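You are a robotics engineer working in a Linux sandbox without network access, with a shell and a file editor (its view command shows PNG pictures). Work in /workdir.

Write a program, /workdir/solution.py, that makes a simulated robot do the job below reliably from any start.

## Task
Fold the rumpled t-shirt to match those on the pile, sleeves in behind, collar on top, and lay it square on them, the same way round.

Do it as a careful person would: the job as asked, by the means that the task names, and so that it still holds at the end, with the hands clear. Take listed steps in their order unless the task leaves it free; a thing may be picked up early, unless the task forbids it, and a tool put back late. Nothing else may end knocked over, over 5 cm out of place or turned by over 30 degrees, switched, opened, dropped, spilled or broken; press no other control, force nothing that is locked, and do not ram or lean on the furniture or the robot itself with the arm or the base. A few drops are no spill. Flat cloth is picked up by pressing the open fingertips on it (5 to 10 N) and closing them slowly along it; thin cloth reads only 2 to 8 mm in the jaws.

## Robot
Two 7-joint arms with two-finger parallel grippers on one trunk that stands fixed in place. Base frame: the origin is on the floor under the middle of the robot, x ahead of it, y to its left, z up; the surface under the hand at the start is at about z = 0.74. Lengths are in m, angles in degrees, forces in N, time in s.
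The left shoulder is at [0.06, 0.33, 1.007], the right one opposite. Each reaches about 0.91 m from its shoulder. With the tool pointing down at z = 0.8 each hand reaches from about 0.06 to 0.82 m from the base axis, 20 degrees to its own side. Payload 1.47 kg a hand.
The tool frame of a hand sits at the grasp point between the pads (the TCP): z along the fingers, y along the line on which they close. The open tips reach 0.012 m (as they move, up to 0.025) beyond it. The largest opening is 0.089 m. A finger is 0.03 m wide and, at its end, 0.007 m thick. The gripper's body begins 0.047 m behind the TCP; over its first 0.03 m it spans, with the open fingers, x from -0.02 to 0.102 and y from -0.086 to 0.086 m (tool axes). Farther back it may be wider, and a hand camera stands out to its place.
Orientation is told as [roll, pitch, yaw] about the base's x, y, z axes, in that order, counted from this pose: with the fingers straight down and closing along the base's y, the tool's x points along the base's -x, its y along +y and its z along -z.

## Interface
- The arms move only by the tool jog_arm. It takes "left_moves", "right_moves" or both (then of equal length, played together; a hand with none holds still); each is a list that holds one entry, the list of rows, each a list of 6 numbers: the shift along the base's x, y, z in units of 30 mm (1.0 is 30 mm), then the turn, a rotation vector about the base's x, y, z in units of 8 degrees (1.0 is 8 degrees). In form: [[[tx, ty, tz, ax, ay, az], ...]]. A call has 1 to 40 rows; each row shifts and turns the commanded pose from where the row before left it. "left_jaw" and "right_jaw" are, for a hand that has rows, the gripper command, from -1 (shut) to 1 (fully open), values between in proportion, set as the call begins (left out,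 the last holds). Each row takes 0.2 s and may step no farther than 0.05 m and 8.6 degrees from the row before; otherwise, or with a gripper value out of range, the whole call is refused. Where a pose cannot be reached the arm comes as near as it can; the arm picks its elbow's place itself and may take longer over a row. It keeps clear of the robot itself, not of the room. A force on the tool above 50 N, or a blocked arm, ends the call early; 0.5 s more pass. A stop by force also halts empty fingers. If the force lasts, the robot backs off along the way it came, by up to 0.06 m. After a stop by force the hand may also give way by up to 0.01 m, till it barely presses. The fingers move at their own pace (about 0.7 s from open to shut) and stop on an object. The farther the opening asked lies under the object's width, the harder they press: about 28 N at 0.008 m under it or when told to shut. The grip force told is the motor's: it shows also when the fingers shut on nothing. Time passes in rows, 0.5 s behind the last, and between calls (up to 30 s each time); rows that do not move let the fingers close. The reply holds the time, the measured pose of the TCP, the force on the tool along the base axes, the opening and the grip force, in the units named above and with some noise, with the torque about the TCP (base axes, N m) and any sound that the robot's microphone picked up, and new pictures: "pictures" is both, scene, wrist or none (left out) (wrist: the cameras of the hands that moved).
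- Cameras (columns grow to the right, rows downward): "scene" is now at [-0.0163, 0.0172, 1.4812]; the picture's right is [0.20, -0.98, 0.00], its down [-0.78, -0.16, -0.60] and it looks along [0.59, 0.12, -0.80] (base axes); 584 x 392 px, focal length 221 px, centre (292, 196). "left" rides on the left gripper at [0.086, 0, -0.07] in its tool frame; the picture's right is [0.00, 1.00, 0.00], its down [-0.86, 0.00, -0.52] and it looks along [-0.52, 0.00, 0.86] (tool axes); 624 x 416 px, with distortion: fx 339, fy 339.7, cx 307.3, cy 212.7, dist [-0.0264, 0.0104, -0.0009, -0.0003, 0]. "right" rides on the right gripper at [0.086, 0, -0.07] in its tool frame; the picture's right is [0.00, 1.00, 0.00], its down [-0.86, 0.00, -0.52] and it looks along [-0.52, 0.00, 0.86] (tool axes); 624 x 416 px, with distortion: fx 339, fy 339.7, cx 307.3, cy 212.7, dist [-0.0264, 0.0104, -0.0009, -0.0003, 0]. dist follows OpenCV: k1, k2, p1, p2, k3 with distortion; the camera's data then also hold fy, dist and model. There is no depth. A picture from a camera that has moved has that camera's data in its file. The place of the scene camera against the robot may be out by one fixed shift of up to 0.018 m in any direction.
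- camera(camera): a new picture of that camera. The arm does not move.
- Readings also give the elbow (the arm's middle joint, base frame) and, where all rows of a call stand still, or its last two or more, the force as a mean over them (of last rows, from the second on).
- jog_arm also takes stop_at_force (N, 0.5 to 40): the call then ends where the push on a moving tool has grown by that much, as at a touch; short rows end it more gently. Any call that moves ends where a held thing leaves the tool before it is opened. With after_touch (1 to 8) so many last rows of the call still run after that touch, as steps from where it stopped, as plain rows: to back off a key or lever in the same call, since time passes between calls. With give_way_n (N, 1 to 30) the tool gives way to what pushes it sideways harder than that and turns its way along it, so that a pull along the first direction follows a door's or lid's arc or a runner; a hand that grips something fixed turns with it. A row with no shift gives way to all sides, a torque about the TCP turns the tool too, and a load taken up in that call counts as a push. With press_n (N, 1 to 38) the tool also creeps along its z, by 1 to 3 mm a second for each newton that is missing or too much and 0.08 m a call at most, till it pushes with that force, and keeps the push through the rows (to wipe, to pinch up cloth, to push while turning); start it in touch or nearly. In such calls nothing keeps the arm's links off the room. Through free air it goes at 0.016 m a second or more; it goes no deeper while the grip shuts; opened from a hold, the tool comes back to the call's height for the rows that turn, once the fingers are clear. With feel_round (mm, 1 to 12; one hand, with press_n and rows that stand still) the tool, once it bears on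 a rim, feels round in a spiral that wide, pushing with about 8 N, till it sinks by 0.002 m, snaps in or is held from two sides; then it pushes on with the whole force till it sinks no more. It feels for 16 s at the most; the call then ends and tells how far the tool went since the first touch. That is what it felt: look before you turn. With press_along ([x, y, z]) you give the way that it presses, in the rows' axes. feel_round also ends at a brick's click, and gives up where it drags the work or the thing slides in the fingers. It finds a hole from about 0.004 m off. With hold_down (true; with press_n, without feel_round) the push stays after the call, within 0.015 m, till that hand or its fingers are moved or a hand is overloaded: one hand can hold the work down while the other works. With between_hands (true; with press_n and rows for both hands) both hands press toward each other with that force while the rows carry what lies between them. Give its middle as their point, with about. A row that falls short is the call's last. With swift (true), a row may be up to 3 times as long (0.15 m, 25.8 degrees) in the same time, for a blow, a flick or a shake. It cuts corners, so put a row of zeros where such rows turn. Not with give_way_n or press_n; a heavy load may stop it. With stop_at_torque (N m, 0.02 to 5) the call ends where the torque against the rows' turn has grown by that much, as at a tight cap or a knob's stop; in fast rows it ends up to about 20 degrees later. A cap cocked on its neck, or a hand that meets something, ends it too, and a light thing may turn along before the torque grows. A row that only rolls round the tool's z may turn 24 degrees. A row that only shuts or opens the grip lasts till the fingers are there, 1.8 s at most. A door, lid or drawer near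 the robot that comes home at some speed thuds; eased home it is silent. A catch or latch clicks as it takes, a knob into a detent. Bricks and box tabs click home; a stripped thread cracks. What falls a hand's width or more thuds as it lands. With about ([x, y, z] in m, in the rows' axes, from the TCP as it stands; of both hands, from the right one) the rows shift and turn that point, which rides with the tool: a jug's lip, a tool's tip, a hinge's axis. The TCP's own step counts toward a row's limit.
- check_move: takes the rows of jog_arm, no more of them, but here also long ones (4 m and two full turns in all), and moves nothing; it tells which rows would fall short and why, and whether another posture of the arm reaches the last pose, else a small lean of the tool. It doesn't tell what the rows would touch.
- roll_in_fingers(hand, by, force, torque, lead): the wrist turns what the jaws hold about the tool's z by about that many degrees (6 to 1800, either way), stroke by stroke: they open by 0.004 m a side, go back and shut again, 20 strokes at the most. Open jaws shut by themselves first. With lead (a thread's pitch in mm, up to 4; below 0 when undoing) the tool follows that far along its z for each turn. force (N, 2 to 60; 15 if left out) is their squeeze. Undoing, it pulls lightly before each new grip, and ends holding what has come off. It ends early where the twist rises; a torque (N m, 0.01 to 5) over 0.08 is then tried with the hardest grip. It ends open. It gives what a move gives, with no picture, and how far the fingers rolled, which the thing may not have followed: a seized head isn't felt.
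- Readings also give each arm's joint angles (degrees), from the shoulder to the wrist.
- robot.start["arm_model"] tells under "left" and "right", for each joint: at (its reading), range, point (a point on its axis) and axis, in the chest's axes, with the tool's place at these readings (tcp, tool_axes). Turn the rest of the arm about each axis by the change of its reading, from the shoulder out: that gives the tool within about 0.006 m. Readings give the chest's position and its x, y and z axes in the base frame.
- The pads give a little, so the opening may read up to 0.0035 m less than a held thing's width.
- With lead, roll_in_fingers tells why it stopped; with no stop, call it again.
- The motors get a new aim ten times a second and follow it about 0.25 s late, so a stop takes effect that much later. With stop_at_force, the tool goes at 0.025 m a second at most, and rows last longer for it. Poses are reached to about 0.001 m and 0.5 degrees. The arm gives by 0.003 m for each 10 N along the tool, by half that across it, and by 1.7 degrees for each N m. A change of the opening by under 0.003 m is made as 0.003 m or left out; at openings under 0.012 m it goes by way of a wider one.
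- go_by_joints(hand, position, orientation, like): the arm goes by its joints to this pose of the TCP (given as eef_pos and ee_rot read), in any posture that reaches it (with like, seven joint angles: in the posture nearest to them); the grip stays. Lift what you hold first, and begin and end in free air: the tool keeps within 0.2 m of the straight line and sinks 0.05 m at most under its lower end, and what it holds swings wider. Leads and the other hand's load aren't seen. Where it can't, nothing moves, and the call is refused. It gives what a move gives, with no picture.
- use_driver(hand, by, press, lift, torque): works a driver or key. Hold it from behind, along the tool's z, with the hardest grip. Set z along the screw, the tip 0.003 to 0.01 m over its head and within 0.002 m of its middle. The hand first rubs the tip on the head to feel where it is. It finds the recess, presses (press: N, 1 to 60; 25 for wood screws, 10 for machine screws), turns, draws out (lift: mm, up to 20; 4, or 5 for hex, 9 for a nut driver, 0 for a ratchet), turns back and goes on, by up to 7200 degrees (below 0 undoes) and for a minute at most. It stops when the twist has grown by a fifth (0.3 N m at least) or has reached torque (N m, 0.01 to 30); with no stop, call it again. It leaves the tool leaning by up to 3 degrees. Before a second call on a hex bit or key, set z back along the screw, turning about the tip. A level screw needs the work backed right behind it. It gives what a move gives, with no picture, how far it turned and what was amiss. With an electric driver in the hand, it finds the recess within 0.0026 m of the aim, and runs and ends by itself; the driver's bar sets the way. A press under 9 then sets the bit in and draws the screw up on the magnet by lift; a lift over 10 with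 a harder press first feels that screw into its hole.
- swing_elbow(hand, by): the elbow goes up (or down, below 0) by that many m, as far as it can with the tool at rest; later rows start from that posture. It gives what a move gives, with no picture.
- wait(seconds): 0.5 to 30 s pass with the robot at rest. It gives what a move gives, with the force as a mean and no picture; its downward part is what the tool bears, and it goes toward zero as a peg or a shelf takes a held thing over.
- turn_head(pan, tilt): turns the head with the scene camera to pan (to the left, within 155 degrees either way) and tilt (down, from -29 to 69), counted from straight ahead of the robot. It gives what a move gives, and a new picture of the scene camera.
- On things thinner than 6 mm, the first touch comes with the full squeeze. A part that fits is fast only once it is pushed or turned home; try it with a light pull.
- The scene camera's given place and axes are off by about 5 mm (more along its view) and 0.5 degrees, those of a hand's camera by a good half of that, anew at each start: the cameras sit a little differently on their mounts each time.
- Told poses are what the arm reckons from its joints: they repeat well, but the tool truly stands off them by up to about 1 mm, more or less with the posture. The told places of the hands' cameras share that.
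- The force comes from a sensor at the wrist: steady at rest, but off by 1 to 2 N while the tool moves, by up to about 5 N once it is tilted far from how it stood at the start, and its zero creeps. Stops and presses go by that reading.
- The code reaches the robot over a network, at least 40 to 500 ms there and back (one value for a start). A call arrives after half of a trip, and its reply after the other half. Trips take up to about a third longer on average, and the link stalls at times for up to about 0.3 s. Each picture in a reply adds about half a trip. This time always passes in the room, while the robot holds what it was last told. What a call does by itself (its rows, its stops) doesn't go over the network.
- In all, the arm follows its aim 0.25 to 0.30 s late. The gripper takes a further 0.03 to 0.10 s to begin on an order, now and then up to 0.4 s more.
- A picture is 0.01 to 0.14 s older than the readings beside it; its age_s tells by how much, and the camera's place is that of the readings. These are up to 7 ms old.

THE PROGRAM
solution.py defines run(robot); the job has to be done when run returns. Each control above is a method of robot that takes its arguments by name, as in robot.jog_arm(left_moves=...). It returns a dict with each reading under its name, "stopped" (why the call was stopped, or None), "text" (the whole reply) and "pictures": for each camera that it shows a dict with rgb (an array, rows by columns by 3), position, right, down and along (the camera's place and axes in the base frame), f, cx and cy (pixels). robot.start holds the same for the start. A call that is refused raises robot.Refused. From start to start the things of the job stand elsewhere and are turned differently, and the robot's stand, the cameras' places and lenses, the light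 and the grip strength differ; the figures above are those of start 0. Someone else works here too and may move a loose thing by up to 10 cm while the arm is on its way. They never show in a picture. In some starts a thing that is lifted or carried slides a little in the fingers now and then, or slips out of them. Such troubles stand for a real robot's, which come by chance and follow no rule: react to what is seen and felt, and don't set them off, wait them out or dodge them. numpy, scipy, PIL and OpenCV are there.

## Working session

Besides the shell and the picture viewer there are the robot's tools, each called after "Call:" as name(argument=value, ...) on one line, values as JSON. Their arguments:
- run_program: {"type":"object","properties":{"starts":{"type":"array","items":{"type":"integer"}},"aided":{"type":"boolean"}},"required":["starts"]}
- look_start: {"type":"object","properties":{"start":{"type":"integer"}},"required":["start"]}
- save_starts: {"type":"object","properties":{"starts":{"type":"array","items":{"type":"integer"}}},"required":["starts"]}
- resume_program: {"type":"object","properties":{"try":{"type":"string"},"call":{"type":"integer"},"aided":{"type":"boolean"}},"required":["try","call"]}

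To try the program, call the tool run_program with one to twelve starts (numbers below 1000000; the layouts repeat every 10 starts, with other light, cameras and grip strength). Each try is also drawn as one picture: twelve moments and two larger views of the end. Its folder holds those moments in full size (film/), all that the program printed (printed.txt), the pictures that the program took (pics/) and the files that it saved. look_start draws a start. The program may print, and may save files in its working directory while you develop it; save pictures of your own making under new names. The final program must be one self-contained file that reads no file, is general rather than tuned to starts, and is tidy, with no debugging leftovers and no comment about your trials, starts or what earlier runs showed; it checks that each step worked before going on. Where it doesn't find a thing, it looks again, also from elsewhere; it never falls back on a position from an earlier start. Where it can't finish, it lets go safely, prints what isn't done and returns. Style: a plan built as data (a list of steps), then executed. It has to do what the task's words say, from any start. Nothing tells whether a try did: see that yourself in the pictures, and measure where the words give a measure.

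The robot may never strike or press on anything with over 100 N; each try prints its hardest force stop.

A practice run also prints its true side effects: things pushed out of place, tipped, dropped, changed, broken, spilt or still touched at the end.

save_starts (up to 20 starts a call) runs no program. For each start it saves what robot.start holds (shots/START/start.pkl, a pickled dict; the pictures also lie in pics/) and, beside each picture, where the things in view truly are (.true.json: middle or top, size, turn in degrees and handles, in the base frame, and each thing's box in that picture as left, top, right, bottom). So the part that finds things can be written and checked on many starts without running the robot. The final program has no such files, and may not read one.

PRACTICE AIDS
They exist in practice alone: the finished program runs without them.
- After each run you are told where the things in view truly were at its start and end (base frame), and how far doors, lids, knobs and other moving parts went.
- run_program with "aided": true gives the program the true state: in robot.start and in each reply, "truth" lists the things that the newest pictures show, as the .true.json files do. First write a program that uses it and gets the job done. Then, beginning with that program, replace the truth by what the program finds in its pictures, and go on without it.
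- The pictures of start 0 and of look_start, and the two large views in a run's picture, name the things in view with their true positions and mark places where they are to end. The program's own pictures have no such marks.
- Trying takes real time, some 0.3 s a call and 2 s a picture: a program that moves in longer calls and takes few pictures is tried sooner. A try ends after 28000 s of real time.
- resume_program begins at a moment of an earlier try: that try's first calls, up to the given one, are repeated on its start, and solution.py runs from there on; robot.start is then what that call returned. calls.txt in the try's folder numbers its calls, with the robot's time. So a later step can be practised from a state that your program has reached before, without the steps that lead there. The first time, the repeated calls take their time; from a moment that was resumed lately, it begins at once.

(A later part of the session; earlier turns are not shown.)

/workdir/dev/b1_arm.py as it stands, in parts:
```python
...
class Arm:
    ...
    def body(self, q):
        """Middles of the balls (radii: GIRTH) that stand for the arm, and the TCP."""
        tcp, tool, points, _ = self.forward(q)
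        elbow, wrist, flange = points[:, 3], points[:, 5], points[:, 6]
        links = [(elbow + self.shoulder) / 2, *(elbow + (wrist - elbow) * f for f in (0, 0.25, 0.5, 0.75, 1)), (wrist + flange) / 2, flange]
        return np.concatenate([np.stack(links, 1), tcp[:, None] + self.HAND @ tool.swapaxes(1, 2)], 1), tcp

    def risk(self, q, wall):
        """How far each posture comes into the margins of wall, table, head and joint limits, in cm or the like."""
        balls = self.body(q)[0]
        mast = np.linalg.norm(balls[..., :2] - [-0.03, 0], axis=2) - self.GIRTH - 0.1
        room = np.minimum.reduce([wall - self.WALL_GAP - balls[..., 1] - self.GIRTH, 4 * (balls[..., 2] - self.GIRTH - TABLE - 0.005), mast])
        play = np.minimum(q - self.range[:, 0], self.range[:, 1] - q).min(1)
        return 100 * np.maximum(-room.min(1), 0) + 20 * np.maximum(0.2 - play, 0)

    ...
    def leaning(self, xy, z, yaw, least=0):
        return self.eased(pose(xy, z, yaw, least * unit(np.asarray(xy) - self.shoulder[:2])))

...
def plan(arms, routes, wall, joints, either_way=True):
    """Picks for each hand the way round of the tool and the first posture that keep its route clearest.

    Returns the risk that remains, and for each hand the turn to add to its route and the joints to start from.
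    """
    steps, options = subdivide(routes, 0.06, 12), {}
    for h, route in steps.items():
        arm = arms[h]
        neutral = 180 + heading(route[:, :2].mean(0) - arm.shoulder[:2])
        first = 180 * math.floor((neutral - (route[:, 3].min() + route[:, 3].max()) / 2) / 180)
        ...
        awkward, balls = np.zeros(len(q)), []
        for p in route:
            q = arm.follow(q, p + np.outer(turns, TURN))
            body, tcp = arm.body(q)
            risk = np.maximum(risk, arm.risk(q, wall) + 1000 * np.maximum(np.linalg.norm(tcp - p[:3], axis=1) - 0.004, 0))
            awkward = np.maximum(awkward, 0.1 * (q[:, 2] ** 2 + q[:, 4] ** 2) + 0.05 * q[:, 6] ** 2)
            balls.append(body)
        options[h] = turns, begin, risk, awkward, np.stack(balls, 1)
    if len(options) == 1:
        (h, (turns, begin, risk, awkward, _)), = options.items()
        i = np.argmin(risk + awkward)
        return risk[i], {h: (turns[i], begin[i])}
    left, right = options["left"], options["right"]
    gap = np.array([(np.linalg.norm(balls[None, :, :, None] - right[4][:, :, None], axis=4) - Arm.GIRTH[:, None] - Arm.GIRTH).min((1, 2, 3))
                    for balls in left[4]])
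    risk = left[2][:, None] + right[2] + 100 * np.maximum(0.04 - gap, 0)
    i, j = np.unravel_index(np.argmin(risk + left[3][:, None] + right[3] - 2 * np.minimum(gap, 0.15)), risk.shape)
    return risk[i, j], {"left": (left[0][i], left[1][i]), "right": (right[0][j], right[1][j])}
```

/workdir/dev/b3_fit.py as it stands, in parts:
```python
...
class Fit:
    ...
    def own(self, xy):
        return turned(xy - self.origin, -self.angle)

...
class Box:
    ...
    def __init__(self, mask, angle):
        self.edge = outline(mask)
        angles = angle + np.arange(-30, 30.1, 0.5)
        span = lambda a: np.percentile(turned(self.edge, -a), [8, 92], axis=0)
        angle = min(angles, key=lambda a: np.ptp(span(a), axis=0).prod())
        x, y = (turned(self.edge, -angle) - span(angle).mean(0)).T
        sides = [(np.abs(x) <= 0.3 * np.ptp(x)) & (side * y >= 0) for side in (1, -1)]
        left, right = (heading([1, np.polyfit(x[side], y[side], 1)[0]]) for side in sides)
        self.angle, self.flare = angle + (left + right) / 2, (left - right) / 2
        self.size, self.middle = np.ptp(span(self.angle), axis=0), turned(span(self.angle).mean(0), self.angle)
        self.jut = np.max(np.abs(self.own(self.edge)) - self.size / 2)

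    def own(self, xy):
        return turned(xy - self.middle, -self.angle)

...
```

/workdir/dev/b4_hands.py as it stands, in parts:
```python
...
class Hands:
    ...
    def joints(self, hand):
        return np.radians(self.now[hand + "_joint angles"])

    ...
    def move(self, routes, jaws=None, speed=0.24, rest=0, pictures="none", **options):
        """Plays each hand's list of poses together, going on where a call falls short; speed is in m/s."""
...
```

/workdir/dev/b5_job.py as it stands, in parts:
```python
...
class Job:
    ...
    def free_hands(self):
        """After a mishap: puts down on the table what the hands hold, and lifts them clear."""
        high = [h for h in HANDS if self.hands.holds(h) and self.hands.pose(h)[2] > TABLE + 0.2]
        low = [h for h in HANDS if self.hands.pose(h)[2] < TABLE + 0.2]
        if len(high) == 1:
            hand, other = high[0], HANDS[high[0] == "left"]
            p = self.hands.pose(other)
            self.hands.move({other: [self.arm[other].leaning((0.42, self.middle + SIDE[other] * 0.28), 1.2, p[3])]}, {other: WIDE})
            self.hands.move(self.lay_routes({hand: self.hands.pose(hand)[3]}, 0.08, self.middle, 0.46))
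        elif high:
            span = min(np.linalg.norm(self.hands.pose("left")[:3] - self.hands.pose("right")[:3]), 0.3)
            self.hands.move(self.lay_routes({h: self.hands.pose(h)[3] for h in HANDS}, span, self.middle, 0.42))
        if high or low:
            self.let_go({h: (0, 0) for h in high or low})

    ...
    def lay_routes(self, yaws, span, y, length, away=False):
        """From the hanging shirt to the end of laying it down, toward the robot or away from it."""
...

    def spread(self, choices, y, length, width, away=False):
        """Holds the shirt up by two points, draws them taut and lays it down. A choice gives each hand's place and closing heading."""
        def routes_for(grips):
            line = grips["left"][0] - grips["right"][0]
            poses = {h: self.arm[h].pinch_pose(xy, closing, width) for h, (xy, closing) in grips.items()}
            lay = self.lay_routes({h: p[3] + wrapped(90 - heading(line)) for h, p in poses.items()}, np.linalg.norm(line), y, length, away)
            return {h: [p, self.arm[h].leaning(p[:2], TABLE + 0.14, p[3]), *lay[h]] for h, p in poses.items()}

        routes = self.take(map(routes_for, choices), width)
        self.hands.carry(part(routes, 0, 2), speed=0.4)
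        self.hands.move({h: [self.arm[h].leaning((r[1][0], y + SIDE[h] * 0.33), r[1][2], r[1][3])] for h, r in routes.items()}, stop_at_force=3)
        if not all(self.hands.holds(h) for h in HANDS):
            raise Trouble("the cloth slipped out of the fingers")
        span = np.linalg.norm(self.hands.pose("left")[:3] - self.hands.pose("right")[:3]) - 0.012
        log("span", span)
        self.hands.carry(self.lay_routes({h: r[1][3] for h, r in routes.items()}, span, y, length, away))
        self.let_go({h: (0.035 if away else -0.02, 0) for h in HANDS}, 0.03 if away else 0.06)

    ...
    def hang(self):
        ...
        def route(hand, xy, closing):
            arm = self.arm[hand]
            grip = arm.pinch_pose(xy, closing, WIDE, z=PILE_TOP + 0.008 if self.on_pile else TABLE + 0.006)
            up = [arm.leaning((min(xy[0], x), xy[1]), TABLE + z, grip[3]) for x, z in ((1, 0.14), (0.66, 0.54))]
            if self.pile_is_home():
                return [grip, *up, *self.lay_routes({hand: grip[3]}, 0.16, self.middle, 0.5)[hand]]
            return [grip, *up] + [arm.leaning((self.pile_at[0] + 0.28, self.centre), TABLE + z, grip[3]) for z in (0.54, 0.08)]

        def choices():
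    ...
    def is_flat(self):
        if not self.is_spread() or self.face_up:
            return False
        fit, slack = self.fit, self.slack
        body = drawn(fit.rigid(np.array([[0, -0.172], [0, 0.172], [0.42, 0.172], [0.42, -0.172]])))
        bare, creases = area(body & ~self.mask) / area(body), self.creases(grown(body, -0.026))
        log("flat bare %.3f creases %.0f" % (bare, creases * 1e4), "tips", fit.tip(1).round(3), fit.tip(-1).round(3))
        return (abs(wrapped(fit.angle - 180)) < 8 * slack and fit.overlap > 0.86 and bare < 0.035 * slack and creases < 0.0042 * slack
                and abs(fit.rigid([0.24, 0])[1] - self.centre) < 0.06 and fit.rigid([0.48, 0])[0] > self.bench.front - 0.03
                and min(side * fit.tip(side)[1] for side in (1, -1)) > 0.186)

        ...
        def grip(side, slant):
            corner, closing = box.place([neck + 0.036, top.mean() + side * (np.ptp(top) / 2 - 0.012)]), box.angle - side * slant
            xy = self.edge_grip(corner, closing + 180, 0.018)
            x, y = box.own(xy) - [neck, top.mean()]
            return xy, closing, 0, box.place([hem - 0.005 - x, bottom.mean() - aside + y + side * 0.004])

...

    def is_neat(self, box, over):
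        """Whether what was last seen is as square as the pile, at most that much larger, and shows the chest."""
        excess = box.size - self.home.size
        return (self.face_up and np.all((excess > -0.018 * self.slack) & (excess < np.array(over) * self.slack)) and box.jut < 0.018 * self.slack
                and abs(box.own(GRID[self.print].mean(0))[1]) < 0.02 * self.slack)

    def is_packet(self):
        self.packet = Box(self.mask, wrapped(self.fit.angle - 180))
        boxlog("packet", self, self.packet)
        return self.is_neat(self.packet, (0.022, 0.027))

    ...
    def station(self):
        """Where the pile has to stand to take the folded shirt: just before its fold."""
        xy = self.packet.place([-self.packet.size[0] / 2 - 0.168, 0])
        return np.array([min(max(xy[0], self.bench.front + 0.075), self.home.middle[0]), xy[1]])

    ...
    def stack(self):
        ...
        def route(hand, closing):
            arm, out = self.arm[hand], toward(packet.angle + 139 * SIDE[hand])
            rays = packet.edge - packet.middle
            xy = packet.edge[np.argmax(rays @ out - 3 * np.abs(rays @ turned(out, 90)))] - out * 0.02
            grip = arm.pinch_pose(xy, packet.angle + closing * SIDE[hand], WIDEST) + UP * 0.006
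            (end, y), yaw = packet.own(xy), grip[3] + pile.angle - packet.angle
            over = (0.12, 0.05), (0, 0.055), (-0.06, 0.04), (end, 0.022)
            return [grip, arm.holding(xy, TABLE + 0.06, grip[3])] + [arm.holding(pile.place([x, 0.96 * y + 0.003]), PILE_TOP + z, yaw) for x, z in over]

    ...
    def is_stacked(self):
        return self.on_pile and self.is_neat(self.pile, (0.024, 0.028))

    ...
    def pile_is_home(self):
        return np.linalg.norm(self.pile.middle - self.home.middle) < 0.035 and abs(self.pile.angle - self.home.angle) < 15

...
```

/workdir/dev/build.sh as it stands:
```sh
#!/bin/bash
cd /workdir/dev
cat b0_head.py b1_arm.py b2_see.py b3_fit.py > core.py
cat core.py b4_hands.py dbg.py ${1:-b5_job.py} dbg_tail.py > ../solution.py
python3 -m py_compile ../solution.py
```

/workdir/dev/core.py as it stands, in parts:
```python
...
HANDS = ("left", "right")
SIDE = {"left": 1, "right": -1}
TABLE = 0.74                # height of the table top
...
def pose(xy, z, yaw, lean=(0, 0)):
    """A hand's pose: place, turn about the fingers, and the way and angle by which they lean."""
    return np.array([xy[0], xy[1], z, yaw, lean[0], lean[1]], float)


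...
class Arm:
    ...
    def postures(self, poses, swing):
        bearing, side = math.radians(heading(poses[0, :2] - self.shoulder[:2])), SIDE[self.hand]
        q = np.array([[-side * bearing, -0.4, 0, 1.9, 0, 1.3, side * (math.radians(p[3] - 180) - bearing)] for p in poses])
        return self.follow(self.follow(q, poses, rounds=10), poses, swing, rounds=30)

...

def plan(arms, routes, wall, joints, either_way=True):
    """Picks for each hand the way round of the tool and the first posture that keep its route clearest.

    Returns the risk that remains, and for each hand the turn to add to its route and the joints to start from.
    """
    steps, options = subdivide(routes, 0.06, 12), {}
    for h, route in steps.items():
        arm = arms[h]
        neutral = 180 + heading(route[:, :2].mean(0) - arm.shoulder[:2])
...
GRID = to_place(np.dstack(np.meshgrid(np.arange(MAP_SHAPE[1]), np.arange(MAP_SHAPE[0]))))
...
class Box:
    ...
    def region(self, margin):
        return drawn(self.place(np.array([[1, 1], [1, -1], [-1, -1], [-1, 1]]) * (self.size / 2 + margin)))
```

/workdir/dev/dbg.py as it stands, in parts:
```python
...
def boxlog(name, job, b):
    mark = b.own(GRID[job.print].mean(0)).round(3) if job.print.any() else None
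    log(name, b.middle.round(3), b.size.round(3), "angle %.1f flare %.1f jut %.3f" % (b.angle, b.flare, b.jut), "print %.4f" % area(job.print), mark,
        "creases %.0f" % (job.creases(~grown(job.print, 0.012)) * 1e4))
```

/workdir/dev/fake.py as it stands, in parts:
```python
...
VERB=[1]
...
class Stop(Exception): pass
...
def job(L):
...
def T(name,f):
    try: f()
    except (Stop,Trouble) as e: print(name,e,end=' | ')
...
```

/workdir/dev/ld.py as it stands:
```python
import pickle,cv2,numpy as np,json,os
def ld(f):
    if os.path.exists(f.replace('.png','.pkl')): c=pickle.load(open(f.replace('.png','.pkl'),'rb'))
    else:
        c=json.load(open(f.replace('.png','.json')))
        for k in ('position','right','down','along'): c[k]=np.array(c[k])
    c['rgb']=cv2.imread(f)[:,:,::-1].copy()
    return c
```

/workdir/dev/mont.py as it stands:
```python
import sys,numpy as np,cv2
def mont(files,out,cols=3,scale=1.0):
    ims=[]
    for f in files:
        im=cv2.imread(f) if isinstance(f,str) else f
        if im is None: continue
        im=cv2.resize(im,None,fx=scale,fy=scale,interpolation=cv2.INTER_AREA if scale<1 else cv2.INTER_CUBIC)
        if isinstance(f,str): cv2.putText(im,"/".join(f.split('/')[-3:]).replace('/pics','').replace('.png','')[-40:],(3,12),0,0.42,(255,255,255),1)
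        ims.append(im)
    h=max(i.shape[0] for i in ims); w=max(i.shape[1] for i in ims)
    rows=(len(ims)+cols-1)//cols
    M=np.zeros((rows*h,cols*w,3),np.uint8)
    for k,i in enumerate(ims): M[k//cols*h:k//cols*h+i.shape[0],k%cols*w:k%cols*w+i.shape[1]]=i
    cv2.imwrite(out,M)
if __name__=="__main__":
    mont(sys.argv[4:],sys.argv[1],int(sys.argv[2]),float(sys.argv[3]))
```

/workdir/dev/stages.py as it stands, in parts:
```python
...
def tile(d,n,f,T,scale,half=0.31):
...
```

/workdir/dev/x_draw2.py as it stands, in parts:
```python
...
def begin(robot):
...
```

```bash
cd /workdir/dev; grep -l "other arm" ../runs/*/log.txt | head; cp b5_job.py old_b5_051.py; cp b1_arm.py old_b1_051.py; cp b3_fit.py old_b3_051.py
python3 - <<'E'
import re
def sub(f,a,b):
    s=open(f).read(); assert s.count(a)==1,(f,a,s.count(a)); open(f,'w').write(s.replace(a,b))
sub('b1_arm.py','''    if len(options) == 1:
        (h, (turns, begin, risk, awkward, _)), = options.items()
        i = np.argmin(risk + awkward)
        return risk[i], {h: (turns[i], begin[i])}
    left, right = options["left"], options["right"]
''','''    idle = lambda h: ([0], [joints[h]], np.zeros(1), np.zeros(1), arms[h].body(joints[h][None])[0][None])
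    left, right = (options.get(h) or idle(h) for h in HANDS)
''')
sub('b1_arm.py','''    return risk[i, j], {"left": (left[0][i], left[1][i]), "right": (right[0][j], right[1][j])}''',
'''    return risk[i, j], {h: (options[h][0][k], options[h][1][k]) for h, k in zip(HANDS, (i, j)) if h in options}''')
sub('b1_arm.py','''first posture that keep its route clearest.''','''first posture that keep its route clearest, also of the other arm.''')
sub('b3_fit.py','''self.jut = np.max(np.abs(self.own(self.edge)) - self.size / 2)''','''self.jut = np.abs(self.own(self.edge)).max(0) - self.size / 2''')
sub('dbg.py','''jut %.3f" % (b.angle, b.flare, b.jut)''','''jut %.3f %.3f" % (b.angle, b.flare, *b.jut)''')
sub('b5_job.py','''    def is_neat(self, box, over):
        """Whether what was last seen is as square as the pile, at most that much larger, and shows the chest."""
        excess = box.size - self.home.size
        return (self.face_up and np.all((excess > -0.018 * self.slack) & (excess < np.array(over) * self.slack)) and box.jut < 0.018 * self.slack
                and abs(box.own(GRID[self.print].mean(0))[1]) < 0.02 * self.slack)''',
'''    def is_neat(self, box, over, jut):
        """Whether what was last seen shows the chest, is at most that much longer and wider than the pile, and juts out no farther."""
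        excess = (box.size - self.home.size) / self.slack
        return (self.face_up and np.all((excess > -0.018) & (excess < over) & (box.jut / self.slack < jut))
                and abs(box.own(GRID[self.print].mean(0))[1]) < 0.02 * self.slack)''')
sub('b5_job.py','self.is_neat(self.packet, (0.022, 0.027))','self.is_neat(self.packet, (0.022, 0.027), (0.018, 0.0105))')
sub('b5_job.py','self.is_neat(self.pile, (0.024, 0.028))','self.is_neat(self.pile, (0.024, 0.028), (0.018, 0.017))')
sub('b5_job.py','for side in (1, -1)) > 0.186)','for side in (1, -1)) > 0.196 / slack)')
sub('b5_job.py','''            up = [arm.leaning((min(xy[0], x), xy[1]), TABLE + z, grip[3]) for x, z in ((1, 0.14), (0.66, 0.54))]
            if self.pile_is_home():
                return [grip, *up, *self.lay_routes({hand: grip[3]}, 0.16, self.middle, 0.5)[hand]]
            return [grip, *up] + [arm.leaning((self.pile_at[0] + 0.28, self.centre), TABLE + z, grip[3]) for z in (0.54, 0.08)]
''','''            top = arm.leaning((np.clip(xy[0], self.near + 0.22, 0.66), xy[1]), TABLE + 0.54, grip[3])
            return [grip, arm.leaning(xy, TABLE + 0.14, grip[3]), top, *self.down_route(hand, grip[3])]
''')
sub('b5_job.py','''            self.hands.move(self.lay_routes({hand: self.hands.pose(hand)[3]}, 0.08, self.middle, 0.46))
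''','''            self.hands.move({hand: self.down_route(hand, self.hands.pose(hand)[3])})
            self.doubled = self.on_pile = False
''')
sub('b5_job.py','''    def spread(self, choices''','''    def down_route(self, hand, yaw):
        """How one hand lets the hanging shirt down: in the middle of the table, or beyond the pile if that stands there."""
        if self.pile_is_home():
            return self.lay_routes({hand: yaw}, 0.16, self.middle, 0.5)[hand]
        return [self.arm[hand].leaning((self.pile_at[0] + 0.28, self.centre), TABLE + z, yaw) for z in (0.54, 0.08)]

    def spread(self, choices''')
sub('b5_job.py','over = (0.12, 0.05), (0, 0.055), (-0.06, 0.04), (end, 0.022)','over = (0.12, 0.06), (0, 0.062), (-0.07, 0.042), (end, 0.022)')
E
./build.sh; cat fake.py | head -80
```

```text
../runs/007_start5/log.txt
../runs/038_start59/log.txt
../runs/050_start99/log.txt
../runs/057_start107/log.txt
"""kinematic stand-in for the robot, to check planning offline"""
import pickle,sys,os,numpy as np
os.chdir('/tmp'); sys.path.insert(0,'/workdir')
import solution as S
from solution import *
S.log=lambda *a: print('    ',*a) if VERB[0] else None
VERB=[1]
LAY={0:(0.35,0.69,(0.555,0.507),-0.33),1:(0.40,0.79,(0.604,0.607),-0.23),2:(0.25,0.69,(0.454,0.507),-0.33),3:(0.25,0.59,(0.454,0.407),-0.43),5:(0.30,0.54,(0.504,0.357),-0.48),6:(0.35,0.79,(0.555,0.607),-0.23),7:(0.30,0.79,(0.504,0.607),-0.23),9:(0.20,0.54,(0.404,0.357),-0.48)}
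class R:
    class Refused(Exception): pass
    def __init__(s): s.start=pickle.load(open('/workdir/shots/0/start.pkl','rb'))
class Stop(Exception): pass
rect=np.array([[-.118,-.105],[.118,-.105],[.118,.105],[-.118,.105]]); bx=lambda p,a=0:Box(drawn(turned(rect,a)+p),a)
def job(L):
    J=Job(R()); f,w,p,r=LAY[L]
    class B: front=f; wall=w; left=p[1]-0.11; right=r; pile_at=np.array(p); middle=(left+r)/2
    J.bench=b=B; J.hands.wall,J.near,J.middle=w,max(f+0.02,0.33),b.middle
    J.centre=float(np.clip(0,b.right+0.3,b.left-0.3)); J.width=0.216; J.pile=bx(B.pile_at)
    for h in HANDS:
        P=pose((J.near+0.03,J.middle+SIDE[h]*0.17),1.3,180,(38,0)); J.hands.now[h+'_joint angles']=np.degrees(J.arm[h].postures(P[None],np.array([0.]))[0])
    def prep(choices,ew=True):
        out=[]
        for routes in choices:
            risk,ch=plan(J.arm,routes,J.hands.wall,{h:J.hands.joints(h) for h in HANDS},ew); out.append('%.1f'%risk)
            if risk<1.5: break
        raise Stop('/'.join(out))
    J.hands.prepare=prep
    return J
def T(name,f):
    try: f()
    except (Stop,Trouble) as e: print(name,e,end=' | ')
if __name__=='__main__':
    import time
    VERB[0]=0
    for L in (1,0,6,7,2,3,5,9):
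        J=job(L); print('L',L); m,c=J.middle,J.centre; A=np.array; t=time.time(); end=np.clip(J.bench.front+0.45,.77,.828); n=end-0.435
        J.home=J.pile; J.home.flare=2.9; J.pile_at=J.pile.middle; J.look_at_pile=lambda:None
        J.mask=drawn(turned(SHAPE,82)+[J.near+0.18,J.middle-0.17]); J.face_up=True; J.fit=Fit(J.mask,82)
        T('hem',J.hold_hem)
        for a in (0,-6,6):
            J.mask=mask=drawn(turned(SHAPE-[0.24,0],180+a)+[n+0.24,c]); J.fit=f=Fit(mask,180); J.face_up=False
            if a==0: T('rehem',J.hold_hem)
            T('left',lambda:J.fold_side(-1)); T('right',lambda:J.fold_side(1))
            J.neck=J.fit.rigid([0.473,0]); J.mask=drawn(turned(np.clip(SHAPE,[0,-.105],[1,.105])-[0.24,0],180+a)+[n+0.24,c]); T('up',J.fold_collar)
            J.packet=bx([n+0.37,c],a); J.mask=J.packet.region(0); T('unfold',J.unfold); J.pile=J.home; J.pile_at=J.pile.middle; T('fetch',J.fetch_pile)
            class Vw: cloth=J.pile.region(0)
            J.seen=[Vw]
            pass
            J.pile=bx(J.station(),a); J.pile_at=J.pile.middle; T('stack',J.stack); T('back',J.return_pile); Vw.cloth=J.pile.region(0); print()
        print(round(time.time()-t))
```

```bash
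cd /workdir/dev; grep -B14 "other arm" ../runs/050_start99/log.txt | grep -v truth | sed 's/ E\[[^]]*\] J\[[^]]*\]//g' | cut -c1-300 | head -24; echo; grep -B14 "other arm" ../runs/038_start59/log.txt | grep -v truth | sed 's/ E\[[^]]*\] J\[[^]]*\]//g' | cut -c1-300 | head -16
cat > fk3.py <<'E'
from fake import *
from multiprocessing import Pool
VERB[0]=0
def setv(J):
    for h in HANDS:
        P=pose((J.near+0.01,J.middle+SIDE[h]*0.17),1.3,180,(42,0)); sw=np.array([0,-0.05,0.05,-0.1,0.1]); q=J.arm[h].postures(np.tile(P,(5,1)),sw)
        J.hands.now[h+'_joint angles']=np.degrees(q[np.argmin(J.arm[h].risk(q,J.hands.wall-0.03)+np.abs(sw))])
def t(f):
    try: f(); return 'none'
    except (Stop,Trouble) as e: return str(e)
def lay(L):
    J=job(L); setv(J); c=J.centre; out=['L%d'%L]; n=np.clip(J.bench.front+0.45,.77,.828)-0.435
    J.home=J.pile; J.home.flare=2.9; look=J.look_at_pile; J.look_at_pile=lambda:None
    for dy in (-0.06,0,0.06):
        J.packet=bx([n+0.37,c+dy],0); J.pile=J.home; J.pile_at=J.pile.middle; J.pile_moved=True; o=['fetch',t(J.fetch_pile)]
        if dy==0: o+=['look',t(look)]
        J.pile=bx(J.station(),0); J.pile_at=J.pile.middle; J.mask=J.pile.region(0); J.on_pile=True
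        o+=['back',t(J.return_pile),'pat',t(J.pat),'hang',t(J.hang),t(J.hang)]; out.append(' '.join(o))
    J.pile=J.home; J.pile_at=J.pile.middle; J.mask=J.pile.region(0); out.append('home hang '+t(J.hang)+' '+t(J.hang))
    J.on_pile=False
    for x,y in ((0.15,0),(0.4,0),(0.15,0.2),(0.4,0.2),(0.15,-0.2),(0.4,-0.2)):
        J.mask=bx([J.bench.front+x,J.middle+y]).region(0); out.append('table %s %s hang '%(x,y)+t(J.hang)+' '+t(J.hang))
    return '\n   '.join(out)
with Pool(4) as P: print('\n'.join(P.map(lay,(1,0,6,7,2,3,5,9))))
E
time OMP_NUM_THREADS=1 python3 fk3.py
```

```text
risk 0.0 {'left': (0, [33.0, -1.0, 3.0, 111.0, 0.0, 70.0, 36.0]), 'right': (0, [-19.0, 30.0, 34.0, 75.0, -16.0, 80.0, 15.0])}
361 go_by_joints t 1000.1 real 2.8 stop None |l [0.44, 0.0479, 1.0094] [0.2, 0.0, 179.6] F[0.5, -0.6, 0.0] o0.0 g18.6 |r [0.3405, -0.2829, 1.2997] [-0.1, 42.3, 179.8] F[0.4, 1.5, 0.1] o0.0 g17.5
362 go_by_joints t 1005.0 real 4.5 stop None |l [0.4399, 0.0472, 1.0099] [0.2, 0.1, 179.6] F[0.2, -0.8, 0.0] o0.0 g18.4 |r [0.6602, -0.273, 1.0105] [0.0, 0.1, 179.7] F[0.5, 1.2, 0.8] o0.0 g17.0
363 jog_arm t 1007.5 real 1.8 stop None |l [0.3248, -0.2053, 0.8245] [-0.3, -0.3, 179.6] F[0.2, -0.3, 0.2] o0.0448 g0.1 |r [0.7394, -0.2073, 0.8242] [0.1, 0.0, 179.8] F[0.5, 1.2, 0.6] o0.0448 g0.0
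364 jog_arm t 1009.5 real 6.6 stop None |l [0.3226, -0.2045, 0.7701] [0.2, 0.4, -180.0] F[0.4, -0.4, 0.1] o0.0448 g0.0 |r [0.7384, -0.207, 0.771] [0.1, -0.1, 179.8] F[0.2, 1.2, 0.9] o0.0448 g0.1
365 jog_arm t 1010.8 real 6.0 stop None |l [0.3227, -0.2053, 0.7658] [0.1, 0.5, -179.9] F[-0.8, 1.0, 6.0] o0.0451 g1.9 |r [0.7387, -0.2068, 0.7672] [0.0, 0.0, 179.8] F[0.0, 1.3, 2.9] o0.0448 g0.3
366 jog_arm t 1017.0 real 32.0 stop None |l [0.3242, -0.2054, 0.7673] [0.2, 0.4, 179.8] F[-0.1, 2.3, 6.7] o0.004 g6.9 |r [0.7388, -0.205, 0.7676] [-0.3, 0.2, 179.5] F[-0.8, 2.7, 6.6] o0.0024 g23.1
367 jog_arm t 1018.3 real 6.1 stop None |l [0.3229, -0.2043, 0.8689] [0.0, -0.1, 179.8] F[0.1, -0.7, -0.3] o0.004 g6.3 |r [0.7375, -0.2087, 0.8758] [0.1, -0.4, 179.9] F[0.1, 1.2, 0.5] o0.0024 g23.2
   text ['left hand out of reach, approached as far as the arm can: row 2 (row 2: the arm would meet the other arm; short by 0.007 m and 0.0 degrees)']

risk 1.61 {'left': (0, [29.0, -1.0, 8.0, 110.0, 0.0, 70.0, -56.0]), 'right': (180, [-40.0, 40.0, 63.0, 74.0, -35.0, 86.0, -68.0])}
370 go_by_joints t 1040.8 real 4.0 stop None |l [0.44, 0.0457, 1.0108] [-0.1, -0.1, 177.6] F[-0.1, 0.8, -0.5] o0.0 g21.3 |r [0.3401, -0.284, 1.2997] [0.2, 41.9, -179.9] F[0.3, -0.6, -0.1] o0.0 g22.5
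371 go_by_joints t 1045.1 real 4.7 stop None |l [0.4399, 0.0458, 1.0106] [-0.1, -0.1, 177.6] F[0.0, 1.0, -0.3] o0.0 g21.7 |r [0.6596, -0.3232, 1.0097] [0.0, 0.0, 177.4] F[-0.2, -0.5, 0.0] o0.0 g22.1
372 jog_arm t 1047.9 real 2.4 stop None |l [0.323, -0.3063, 0.8248] [0.1, 0.0, 177.6] F[-0.1, 0.8, -0.4] o0.045 g0.0 |r [0.742, -0.3233, 0.8251] [0.0, 0.0, 177.8] F[-0.1, -0.4, -0.1] o0.045 g0.0
373 jog_arm t 1049.9 real 12.0 stop None |l [0.3211, -0.3054, 0.7711] [0.2, 0.0, 177.6] F[-0.3, 0.4, 0.5] o0.045 g0.5 |r [0.7397, -0.3244, 0.7705] [0.0, 0.0, 177.8] F[-0.3, -0.4, -0.1] o0.045 g0.1
374 jog_arm t 1051.3 real 11.8 stop None |l [0.3214, -0.3066, 0.7673] [0.4, 0.1, 177.6] F[-0.8, 1.2, 3.8] o0.0453 g0.3 |r [0.7402, -0.3241, 0.7657] [-0.2, 0.3, 177.9] F[-1.5, -0.4, 5.1] o0.045 g0.7
375 jog_arm t 1053.7 real 22.7 stop None |l [0.3219, -0.3082, 0.7691] [0.4, 0.4, 177.3] F[-0.5, 0.0, 6.2] o0.0065 g16.9 |r [0.7411, -0.3224, 0.7671] [-0.1, 0.3, 177.7] F[-1.2, 1.7, 6.1] o0.0031 g27.4
376 jog_arm t 1055.6 real 18.2 stop None |l [0.3196, -0.3034, 0.8556] [-0.4, -0.3, 177.8] F[0.2, 0.8, -0.7] o0.0059 g16.2 |r [0.7383, -0.3261, 0.8746] [0.2, -0.4, 177.6] F[-0.4, -0.2, -0.3] o0.0031 g27.9
   text ['left hand out of reach, approached as far as the arm can: row 2 (row 2: the arm would meet the other arm; short by 0.017 m and 0.0 degrees)']
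L1
   fetch 0.8 back 0.0 pat 0.0 hang 0.0 4.3/4.3/4.3/0.0
   fetch 0.8 look 0.0 back 0.0 pat 0.0 hang 0.0 0.6
   fetch 0.8 back 0.0 pat 0.0 hang 0.0 0.0
   home hang 0.0 0.0
   table 0.15 0 hang 0.0 0.0
   table 0.4 0 hang 0.0 0.0
   table 0.15 0.2 hang 0.0 0.0
   table 0.4 0.2 hang 0.0 0.0
   table 0.15 -0.2 hang 0.0 0.0
   table 0.4 -0.2 hang 25.7/8.4/139.2/73.2/125.0/83.5/0.0 0.0
L0
   fetch 0.8 back 0.0 pat 0.0 hang 0.0 0.0
   fetch 0.8 look 0.0 back 0.0 pat 0.0 hang 0.0 0.0
   fetch 0.8 back 0.0 pat 0.0 hang 0.0 0.0
   home hang 0.0 0.0
   table 0.15 0 hang 0.0 0.0
   table 0.4 0 hang 0.0 0.0
   table 0.15 0.2 hang 0.0 0.0
   table 0.4 0.2 hang 0.0 0.0
   table 0.15 -0.2 hang 0.0 0.0
   table 0.4 -0.2 hang 0.0 0.0
L6
   fetch 0.8 back 0.0 pat 0.0 hang 0.0 3.7/3.7/3.7/0.0
   fetch 0.8 look 0.0 back 0.0 pat 0.0 hang 0.0 0.0
   fetch 0.8 back 0.0 pat 0.0 hang 0.0 0.0
   home hang 0.0 0.0
   table 0.15 0 hang 0.0 0.0
   table 0.4 0 hang 0.0 0.0
   table 0.15 0.2 hang 0.0 0.0
   table 0.4 0.2 hang 0.0 0.0
   table 0.15 -0.2 hang 0.0 0.0
   table 0.4 -0.2 hang 0.0 0.0
L7
   fetch 0.8 back 0.0 pat 0.0 hang 0.0 2.7/2.7/2.7/0.0
   fetch 0.8 look 0.0 back 0.0 pat 0.0 hang 0.0 0.0
   fetch 0.8 back 0.0 pat 0.0 hang 0.0 0.0
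   home hang 0.0 0.0
   table 0.15 0 hang 0.0 0.0
   table 0.4 0 hang 0.0 0.0
   table 0.15 0.2 hang 0.0 0.0
   table 0.4 0.2 hang 0.0 0.0
   table 0.15 -0.2 hang 0.0 0.0
   table 0.4 -0.2 hang 0.0 0.0
L2
   fetch 0.8 back 0.0 pat 0.0 hang 0.0 0.0
   fetch 0.8 look 0.0 back 0.0 pat 0.0 hang 0.0 0.0
   fetch 0.8 back 0.0 pat 0.0 hang 0.0 0.0
   home hang 0.0 0.0
   table 0.15 0 hang 0.0 0.0
   table 0.4 0 hang 0.0 0.0
   table 0.15 0.2 hang 0.0 0.3
   table 0.4 0.2 hang 0.0 0.0
   table 0.15 -0.2 hang 0.0 0.0
   table 0.4 -0.2 hang 0.0 0.0
L3
   fetch 0.8 back 0.0 pat 0.0 hang 0.0 0.0
   fetch 0.8 look 0.0 back 0.0 pat 0.0 hang 0.0 0.0
   fetch 0.8 back 0.0 pat 0.0 hang 0.0 0.0
   home hang 0.0 0.0
   table 0.15 0 hang 0.0 0.0
   table 0.4 0 hang 0.0 0.0
   table 0.15 0.2 hang 0.0 0.0
   table 0.4 0.2 hang 0.0 0.0
   table 0.15 -0.2 hang 0.0 0.7
   table 0.4 -0.2 hang 0.0 0.0
L5
   fetch 0.8 back 0.0 pat 0.0 hang 0.0 0.0
   fetch 0.8 look 0.0 back 0.0 pat 0.0 hang 0.0 0.0
   fetch 0.8 back 0.0 pat 0.0 hang 0.0 0.0
   home hang 0.0 0.0
   table 0.15 0 hang 0.0 0.0
   table 0.4 0 hang 0.0 0.0
   table 0.15 0.2 hang 0.0 0.0
   table 0.4 0.2 hang 0.0 0.0
   table 0.15 -0.2 hang 0.0 0.0
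   table 0.4 -0.2 hang 0.0 0.0
L9
   fetch 0.8 back 0.0 pat 0.0 hang 0.0 0.0
   fetch 0.8 look 0.0 back 0.0 pat 0.0 hang 0.0 0.0
   fetch 0.8 back 0.0 pat 0.0 hang 0.0 0.0
   home hang 0.0 0.4
   table 0.15 0 hang 0.0 0.0
   table 0.4 0 hang 0.0 0.0
   table 0.15 0.2 hang 0.0 0.0
   table 0.4 0.2 hang 0.0 0.0
   table 0.15 -0.2 hang 0.0 4.3/4.3/4.3/0.1
   table 0.4 -0.2 hang 0.0 0.0
real	0m11.142s
user	0m20.239s
sys	0m0.207s
```

```bash
cd /workdir/dev; cat > fk4.py <<'E'
from fake import *
VERB[0]=0
src=open('/workdir/dev/old_b1_051.py').read(); ns=dict(vars(S)); exec(src[src.index('def plan('):],ns); old=ns['plan']
def setv(J):
    for h in HANDS:
        P=pose((J.near+0.01,J.middle+SIDE[h]*0.17),1.3,180,(42,0)); sw=np.array([0,-0.05,0.05,-0.1,0.1]); q=J.arm[h].postures(np.tile(P,(5,1)),sw)
        J.hands.now[h+'_joint angles']=np.degrees(q[np.argmin(J.arm[h].risk(q,J.hands.wall-0.03)+np.abs(sw))])
for L in (1,0,6,7,2,3,5,9):
    J=job(L); setv(J); c=J.centre; n=np.clip(J.bench.front+0.45,.77,.828)-0.435
    def prep(choices,ew=True):
        r=next(iter(choices)); a=[f(J.arm,r,J.hands.wall,{h:J.hands.joints(h) for h in HANDS},ew) for f in (old,plan)]
        d=np.degrees(a[0][1]['left'][1]-a[1][1]['left'][1]); raise Stop('%.1f/%.1f:%d'%(a[0][0],a[1][0],np.abs(d).max()))
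    J.hands.prepare=prep; J.home=J.pile; J.home.flare=2.9; look=J.look_at_pile; J.look_at_pile=lambda:None; print('L',L,end=' ')
    for dy in (-0.05,0.05):
        J.packet=bx([n+0.37,c+dy],0); J.pile=J.home; J.pile_at=J.pile.middle; J.pile_moved=True; T('fetch',J.fetch_pile); T('look',look)
        J.pile=bx(J.station(),0); J.pile_at=J.pile.middle; T('back',J.return_pile); T('pat',J.pat)
    print()
J=job(7); setv(J); a=J.arm['left']; xy=np.array([.33,.063])
print('old hang route:',plan(J.arm,{'left':[a.leaning(xy,z,90) for z in (.81,.88,1.28)]},.79,{h:J.hands.joints(h) for h in HANDS})[0])
E
python3 fk4.py
```

```text
L 1 fetch 0.8/0.8:0 | look 0.0/0.0:0 | back 0.0/0.0:0 | pat 0.0/0.0:0 | fetch 0.8/0.8:0 | look 0.0/0.0:0 | back 0.0/0.0:0 | pat 0.0/0.0:0 | 
L 0 fetch 0.8/0.8:0 | look 0.0/0.0:0 | back 0.0/0.0:0 | pat 0.0/0.0:0 | fetch 0.8/0.8:0 | look 0.0/0.0:0 | back 0.0/0.0:0 | pat 0.0/0.0:0 | 
L 6 fetch 0.8/0.8:0 | look 0.0/0.0:0 | back 0.0/0.0:0 | pat 0.0/0.0:0 | fetch 0.8/0.8:0 | look 0.0/0.0:0 | back 0.0/0.0:0 | pat 0.0/0.0:0 | 
L 7 fetch 0.8/0.8:0 | look 0.0/0.0:0 | back 0.0/0.0:0 | pat 0.0/0.0:29 | fetch 0.8/0.8:0 | look 0.0/0.0:0 | back 0.0/0.0:0 | pat 0.0/0.0:0 | 
L 2 fetch 0.8/0.8:0 | look 0.0/0.0:0 | back 0.0/0.0:0 | pat 0.0/0.0:0 | fetch 0.8/0.8:0 | look 0.0/0.0:0 | back 0.0/0.0:0 | pat 0.0/0.0:0 | 
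L 3 fetch 0.8/0.8:0 | look 0.0/0.0:0 | back 0.0/0.0:0 | pat 0.0/0.0:0 | fetch 0.8/0.8:0 | look 0.0/0.0:0 | back 0.0/0.0:0 | pat 0.0/0.0:0 | 
L 5 fetch 0.8/0.8:0 | look 0.0/0.0:0 | back 0.0/0.0:0 | pat 0.0/0.0:2 | fetch 0.8/0.8:0 | look 0.0/0.0:0 | back 0.0/0.0:0 | pat 0.0/0.0:0 | 
L 9 fetch 0.8/0.8:0 | look 0.0/0.0:0 | back 0.0/0.0:0 | pat 0.0/0.0:0 | fetch 0.8/0.8:0 | look 0.0/0.0:0 | back 0.0/0.0:0 | pat 0.0/0.0:0 | 
old hang route: 6.0608497239171975
```

```bash
cd /workdir/dev; cat fin.py | head -30; python3 fin.py ../runs/049_* ../runs/044_* 2>&1 | cut -c1-220; cat last2.py
```

```text
"""the program's own measures of packet and end state"""
import sys,re,numpy as np
num=lambda l:[float(x) for x in re.findall(r'-?\d+\.\d*',l)]
f=lambda v:'%3d x %3d a%5.1f fl%5.1f jut %2d pr %3d %3d'%(v[2]*1e3,v[3]*1e3,v[4],v[5],v[6]*1e3,v[8]*1e3,v[9]*1e3)
for d in sys.argv[1:]:
    step=''; ok=False; home=None
    for l in open(d+'/log.txt',errors='replace'):
        if l.startswith('STEP'):
            step=l[5:]
            if step.startswith('draw'): pk,pl=lastpk,last
        elif l.startswith('packet'): lastpk=num(l)
        elif l.startswith('pile '):
            last=num(l); home=home or last
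            if step.startswith('draw'): after=last
        elif l.startswith('END None'): ok=True
    if ok: print(d[-11:-8],d[-2:],'home %d x %d'%(home[2]*1e3,home[3]*1e3),'| pk',f(pk)[:9],f(pk)[-10:],'| drawn',f(after)[:9],'da%5.1f'%(after[4]-pl[4]),f(after)[-17:],'| end',f(last),'off %d %d'%((last[0]-home[0])*1e3,(last[1]-home[1])*1e3))
049 80 home 229 x 206 | pk 228 x 217 pr -30  -8 | drawn 240 x 222 da -0.2 jut  3 pr -51  -9 | end 239 x 219 a  3.9 fl  1.2 jut  5 pr -51  -7 off -7 1
049 81 home 230 x 207 | pk 214 x 220 pr -13   3 | drawn 222 x 216 da -1.3 jut  6 pr -36   0 | end 236 x 223 a  2.1 fl  2.6 jut  9 pr -35   2 off 2 2
049 82 home 229 x 206 | pk 227 x 215 pr -30  -2 | drawn 240 x 213 da -1.6 jut  4 pr -53  -1 | end 242 x 214 a -0.2 fl  1.4 jut  3 pr -53  -1 off 2 2
049 83 home 233 x 208 | pk 230 x 231 pr -36  -6 | drawn 244 x 231 da -5.7 jut  4 pr -62 -16 | end 246 x 235 a -1.6 fl  0.9 jut  2 pr -61 -13 off -1 6
049 84 home 229 x 205 | pk 224 x 216 pr -22  -2 | drawn 235 x 221 da -2.8 jut  4 pr -42  -3 | end 237 x 218 a  0.5 fl  0.5 jut  6 pr -41  -4 off -2 3
049 85 home 231 x 206 | pk 220 x 204 pr -21  -7 | drawn 237 x 207 da -2.6 jut  6 pr -42  -3 | end 237 x 205 a  1.0 fl  1.4 jut  8 pr -43  -4 off -3 -1
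049 86 home 229 x 206 | pk 231 x 218 pr -23  -5 | drawn 233 x 225 da  1.1 jut  7 pr -39  -6 | end 234 x 220 a  6.1 fl  2.1 jut  7 pr -38  -4 off -10 3
049 87 home 229 x 206 | pk 226 x 212 pr -34 -10 | drawn 235 x 215 da  0.2 jut  3 pr -52  -6 | end 238 x 213 a  1.8 fl  1.9 jut  3 pr -49  -2 off -1 0
049 88 home 233 x 209 | pk 226 x 209 pr -30  -2 | drawn 236 x 224 da  2.7 jut  7 pr -46  -3 | end 239 x 220 a  3.3 fl  2.4 jut  3 pr -42   2 off 4 -1
049 89 home 233 x 209 | pk 226 x 209 pr -30  -1 | drawn 239 x 205 da  0.0 jut  2 pr -50   2 | end 245 x 210 a -0.7 fl  1.0 jut  5 pr -55  -1 off -7 -2
044 70 home 233 x 211 | pk 223 x 208 pr -18  -4 | drawn 231 x 206 da -0.9 jut  3 pr -36   0 | end 238 x 210 a  1.3 fl  1.9 jut 10 pr -34   4 off -1 -5
044 71 home 233 x 209 | pk 226 x 210 pr -16   1 | drawn 238 x 218 da  0.4 jut  4 pr -40   4 | end 239 x 215 a  4.4 fl  3.1 jut  2 pr -37  10 off -8 -8
044 72 home 231 x 208 | pk 230 x 208 pr -31   3 | drawn 243 x 218 da -1.5 jut  6 pr -54  -1 | end 246 x 221 a  1.9 fl  1.7 jut  8 pr -53   1 off -5 6
044 73 home 231 x 207 | pk 224 x 212 pr -20  -7 | drawn 243 x 218 da -3.7 jut  8 pr -43   2 | end 242 x 214 a -0.6 fl  1.8 jut  6 pr -45   3 off -11 -9
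044 74 home 227 x 205 | pk 217 x 194 pr -17  -4 | drawn 226 x 202 da -0.3 jut  8 pr -35  -3 | end 230 x 205 a  2.0 fl  2.0 jut 12 pr -33   4 off -4 3
044 75 home 232 x 208 | pk 215 x 210 pr -33   2 | drawn 243 x 222 da -1.9 jut  7 pr -57  -1 | end 242 x 224 a  3.6 fl  4.5 jut  8 pr -58  -2 off -9 -1
044 76 home 233 x 209 | pk 228 x 227 pr -23 -13 | drawn 249 x 220 da -6.7 jut 12 pr -37 -11 | end 250 x 228 a -0.7 fl  1.9 jut  9 pr -37 -12 off -3 3
044 77 home 231 x 207 | pk 226 x 217 pr -31  -3 | drawn 244 x 225 da  3.4 jut  6 pr -53  -1 | end 243 x 220 a  5.1 fl  1.5 jut  4 pr -52  -2 off 7 7
044 78 home 229 x 207 | pk 234 x 202 pr -21   1 | drawn 226 x 198 da  0.7 jut  5 pr -39   3 | end 232 x 212 a  2.4 fl  2.2 jut 11 pr -33   6 off -5 8
044 79 home 232 x 207 | pk 227 x 208 pr -44  -2 | drawn 252 x 210 da  1.2 jut  2 pr -62  -4 | end 252 x 210 a  2.3 fl  2.4 jut  3 pr -61  -3 off 6 -1
"""last2.py RUNS: top view of the last close look, with the top pile shirt's true rectangle (from TOPS: run=x,y,turn)"""
import sys,glob,os
from core import *
from ld import ld
from mont import mont
ims=[]; px=300
for a in sys.argv[2:]:
    s,x,y,t=a.split(','); d='../runs/%s_start%s'%(sys.argv[1],s); c=np.array([float(x),float(y)]); t=float(t)+90
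    cam=ld(sorted(glob.glob(d+'/pics/*_left.png'))[-1])
    v=View(cam,0.795); m=min(blobs(v.cloth,0.02),key=lambda m:np.linalg.norm(GRID[m].mean(0)-c)); b=Box(m,0)
    e=turned(outline(m)-c,-t); lo,hi=e.min(0),e.max(0)
    print(s,'Box %d x %d jut %d'%(*b.size*1e3,b.jut*1e3),'| outline extent beyond top shirt: near %d far %d right %d left %d'%((-0.122-lo[0])*1e3,(hi[0]-0.122)*1e3,(-0.1075-lo[1])*1e3,(hi[1]-0.1075)*1e3),'print y %d'%(b.own(GRID[m&v.print].mean(0))[1]*1e3))
    g=np.linspace(0.16,-0.16,px); P=np.dstack([c[0]+g[:,None]+0*g,c[1]+g[None]+0*g[:,None],np.full((px,px),0.795)])
    u,w=project(cam,P); im=cv2.remap(cam['rgb'][:,:,::-1].copy(),u,w,cv2.INTER_CUBIC)
    im=np.clip(im*(200/np.percentile(im[...,2],90)),0,255).astype(np.uint8)
    r=turned(np.array([[1,1],[1,-1],[-1,-1],[-1,1]])*[0.122,0.1075],t); cv2.polylines(im,[np.round((0.16-r[:,::-1])/0.32*px).astype(np.int32)],True,(0,255,0),1)
    cv2.putText(im,s,(3,14),0,0.5,(255,255,255),1); ims.append(im)
mont(ims,'/tmp/m.png',5)
```

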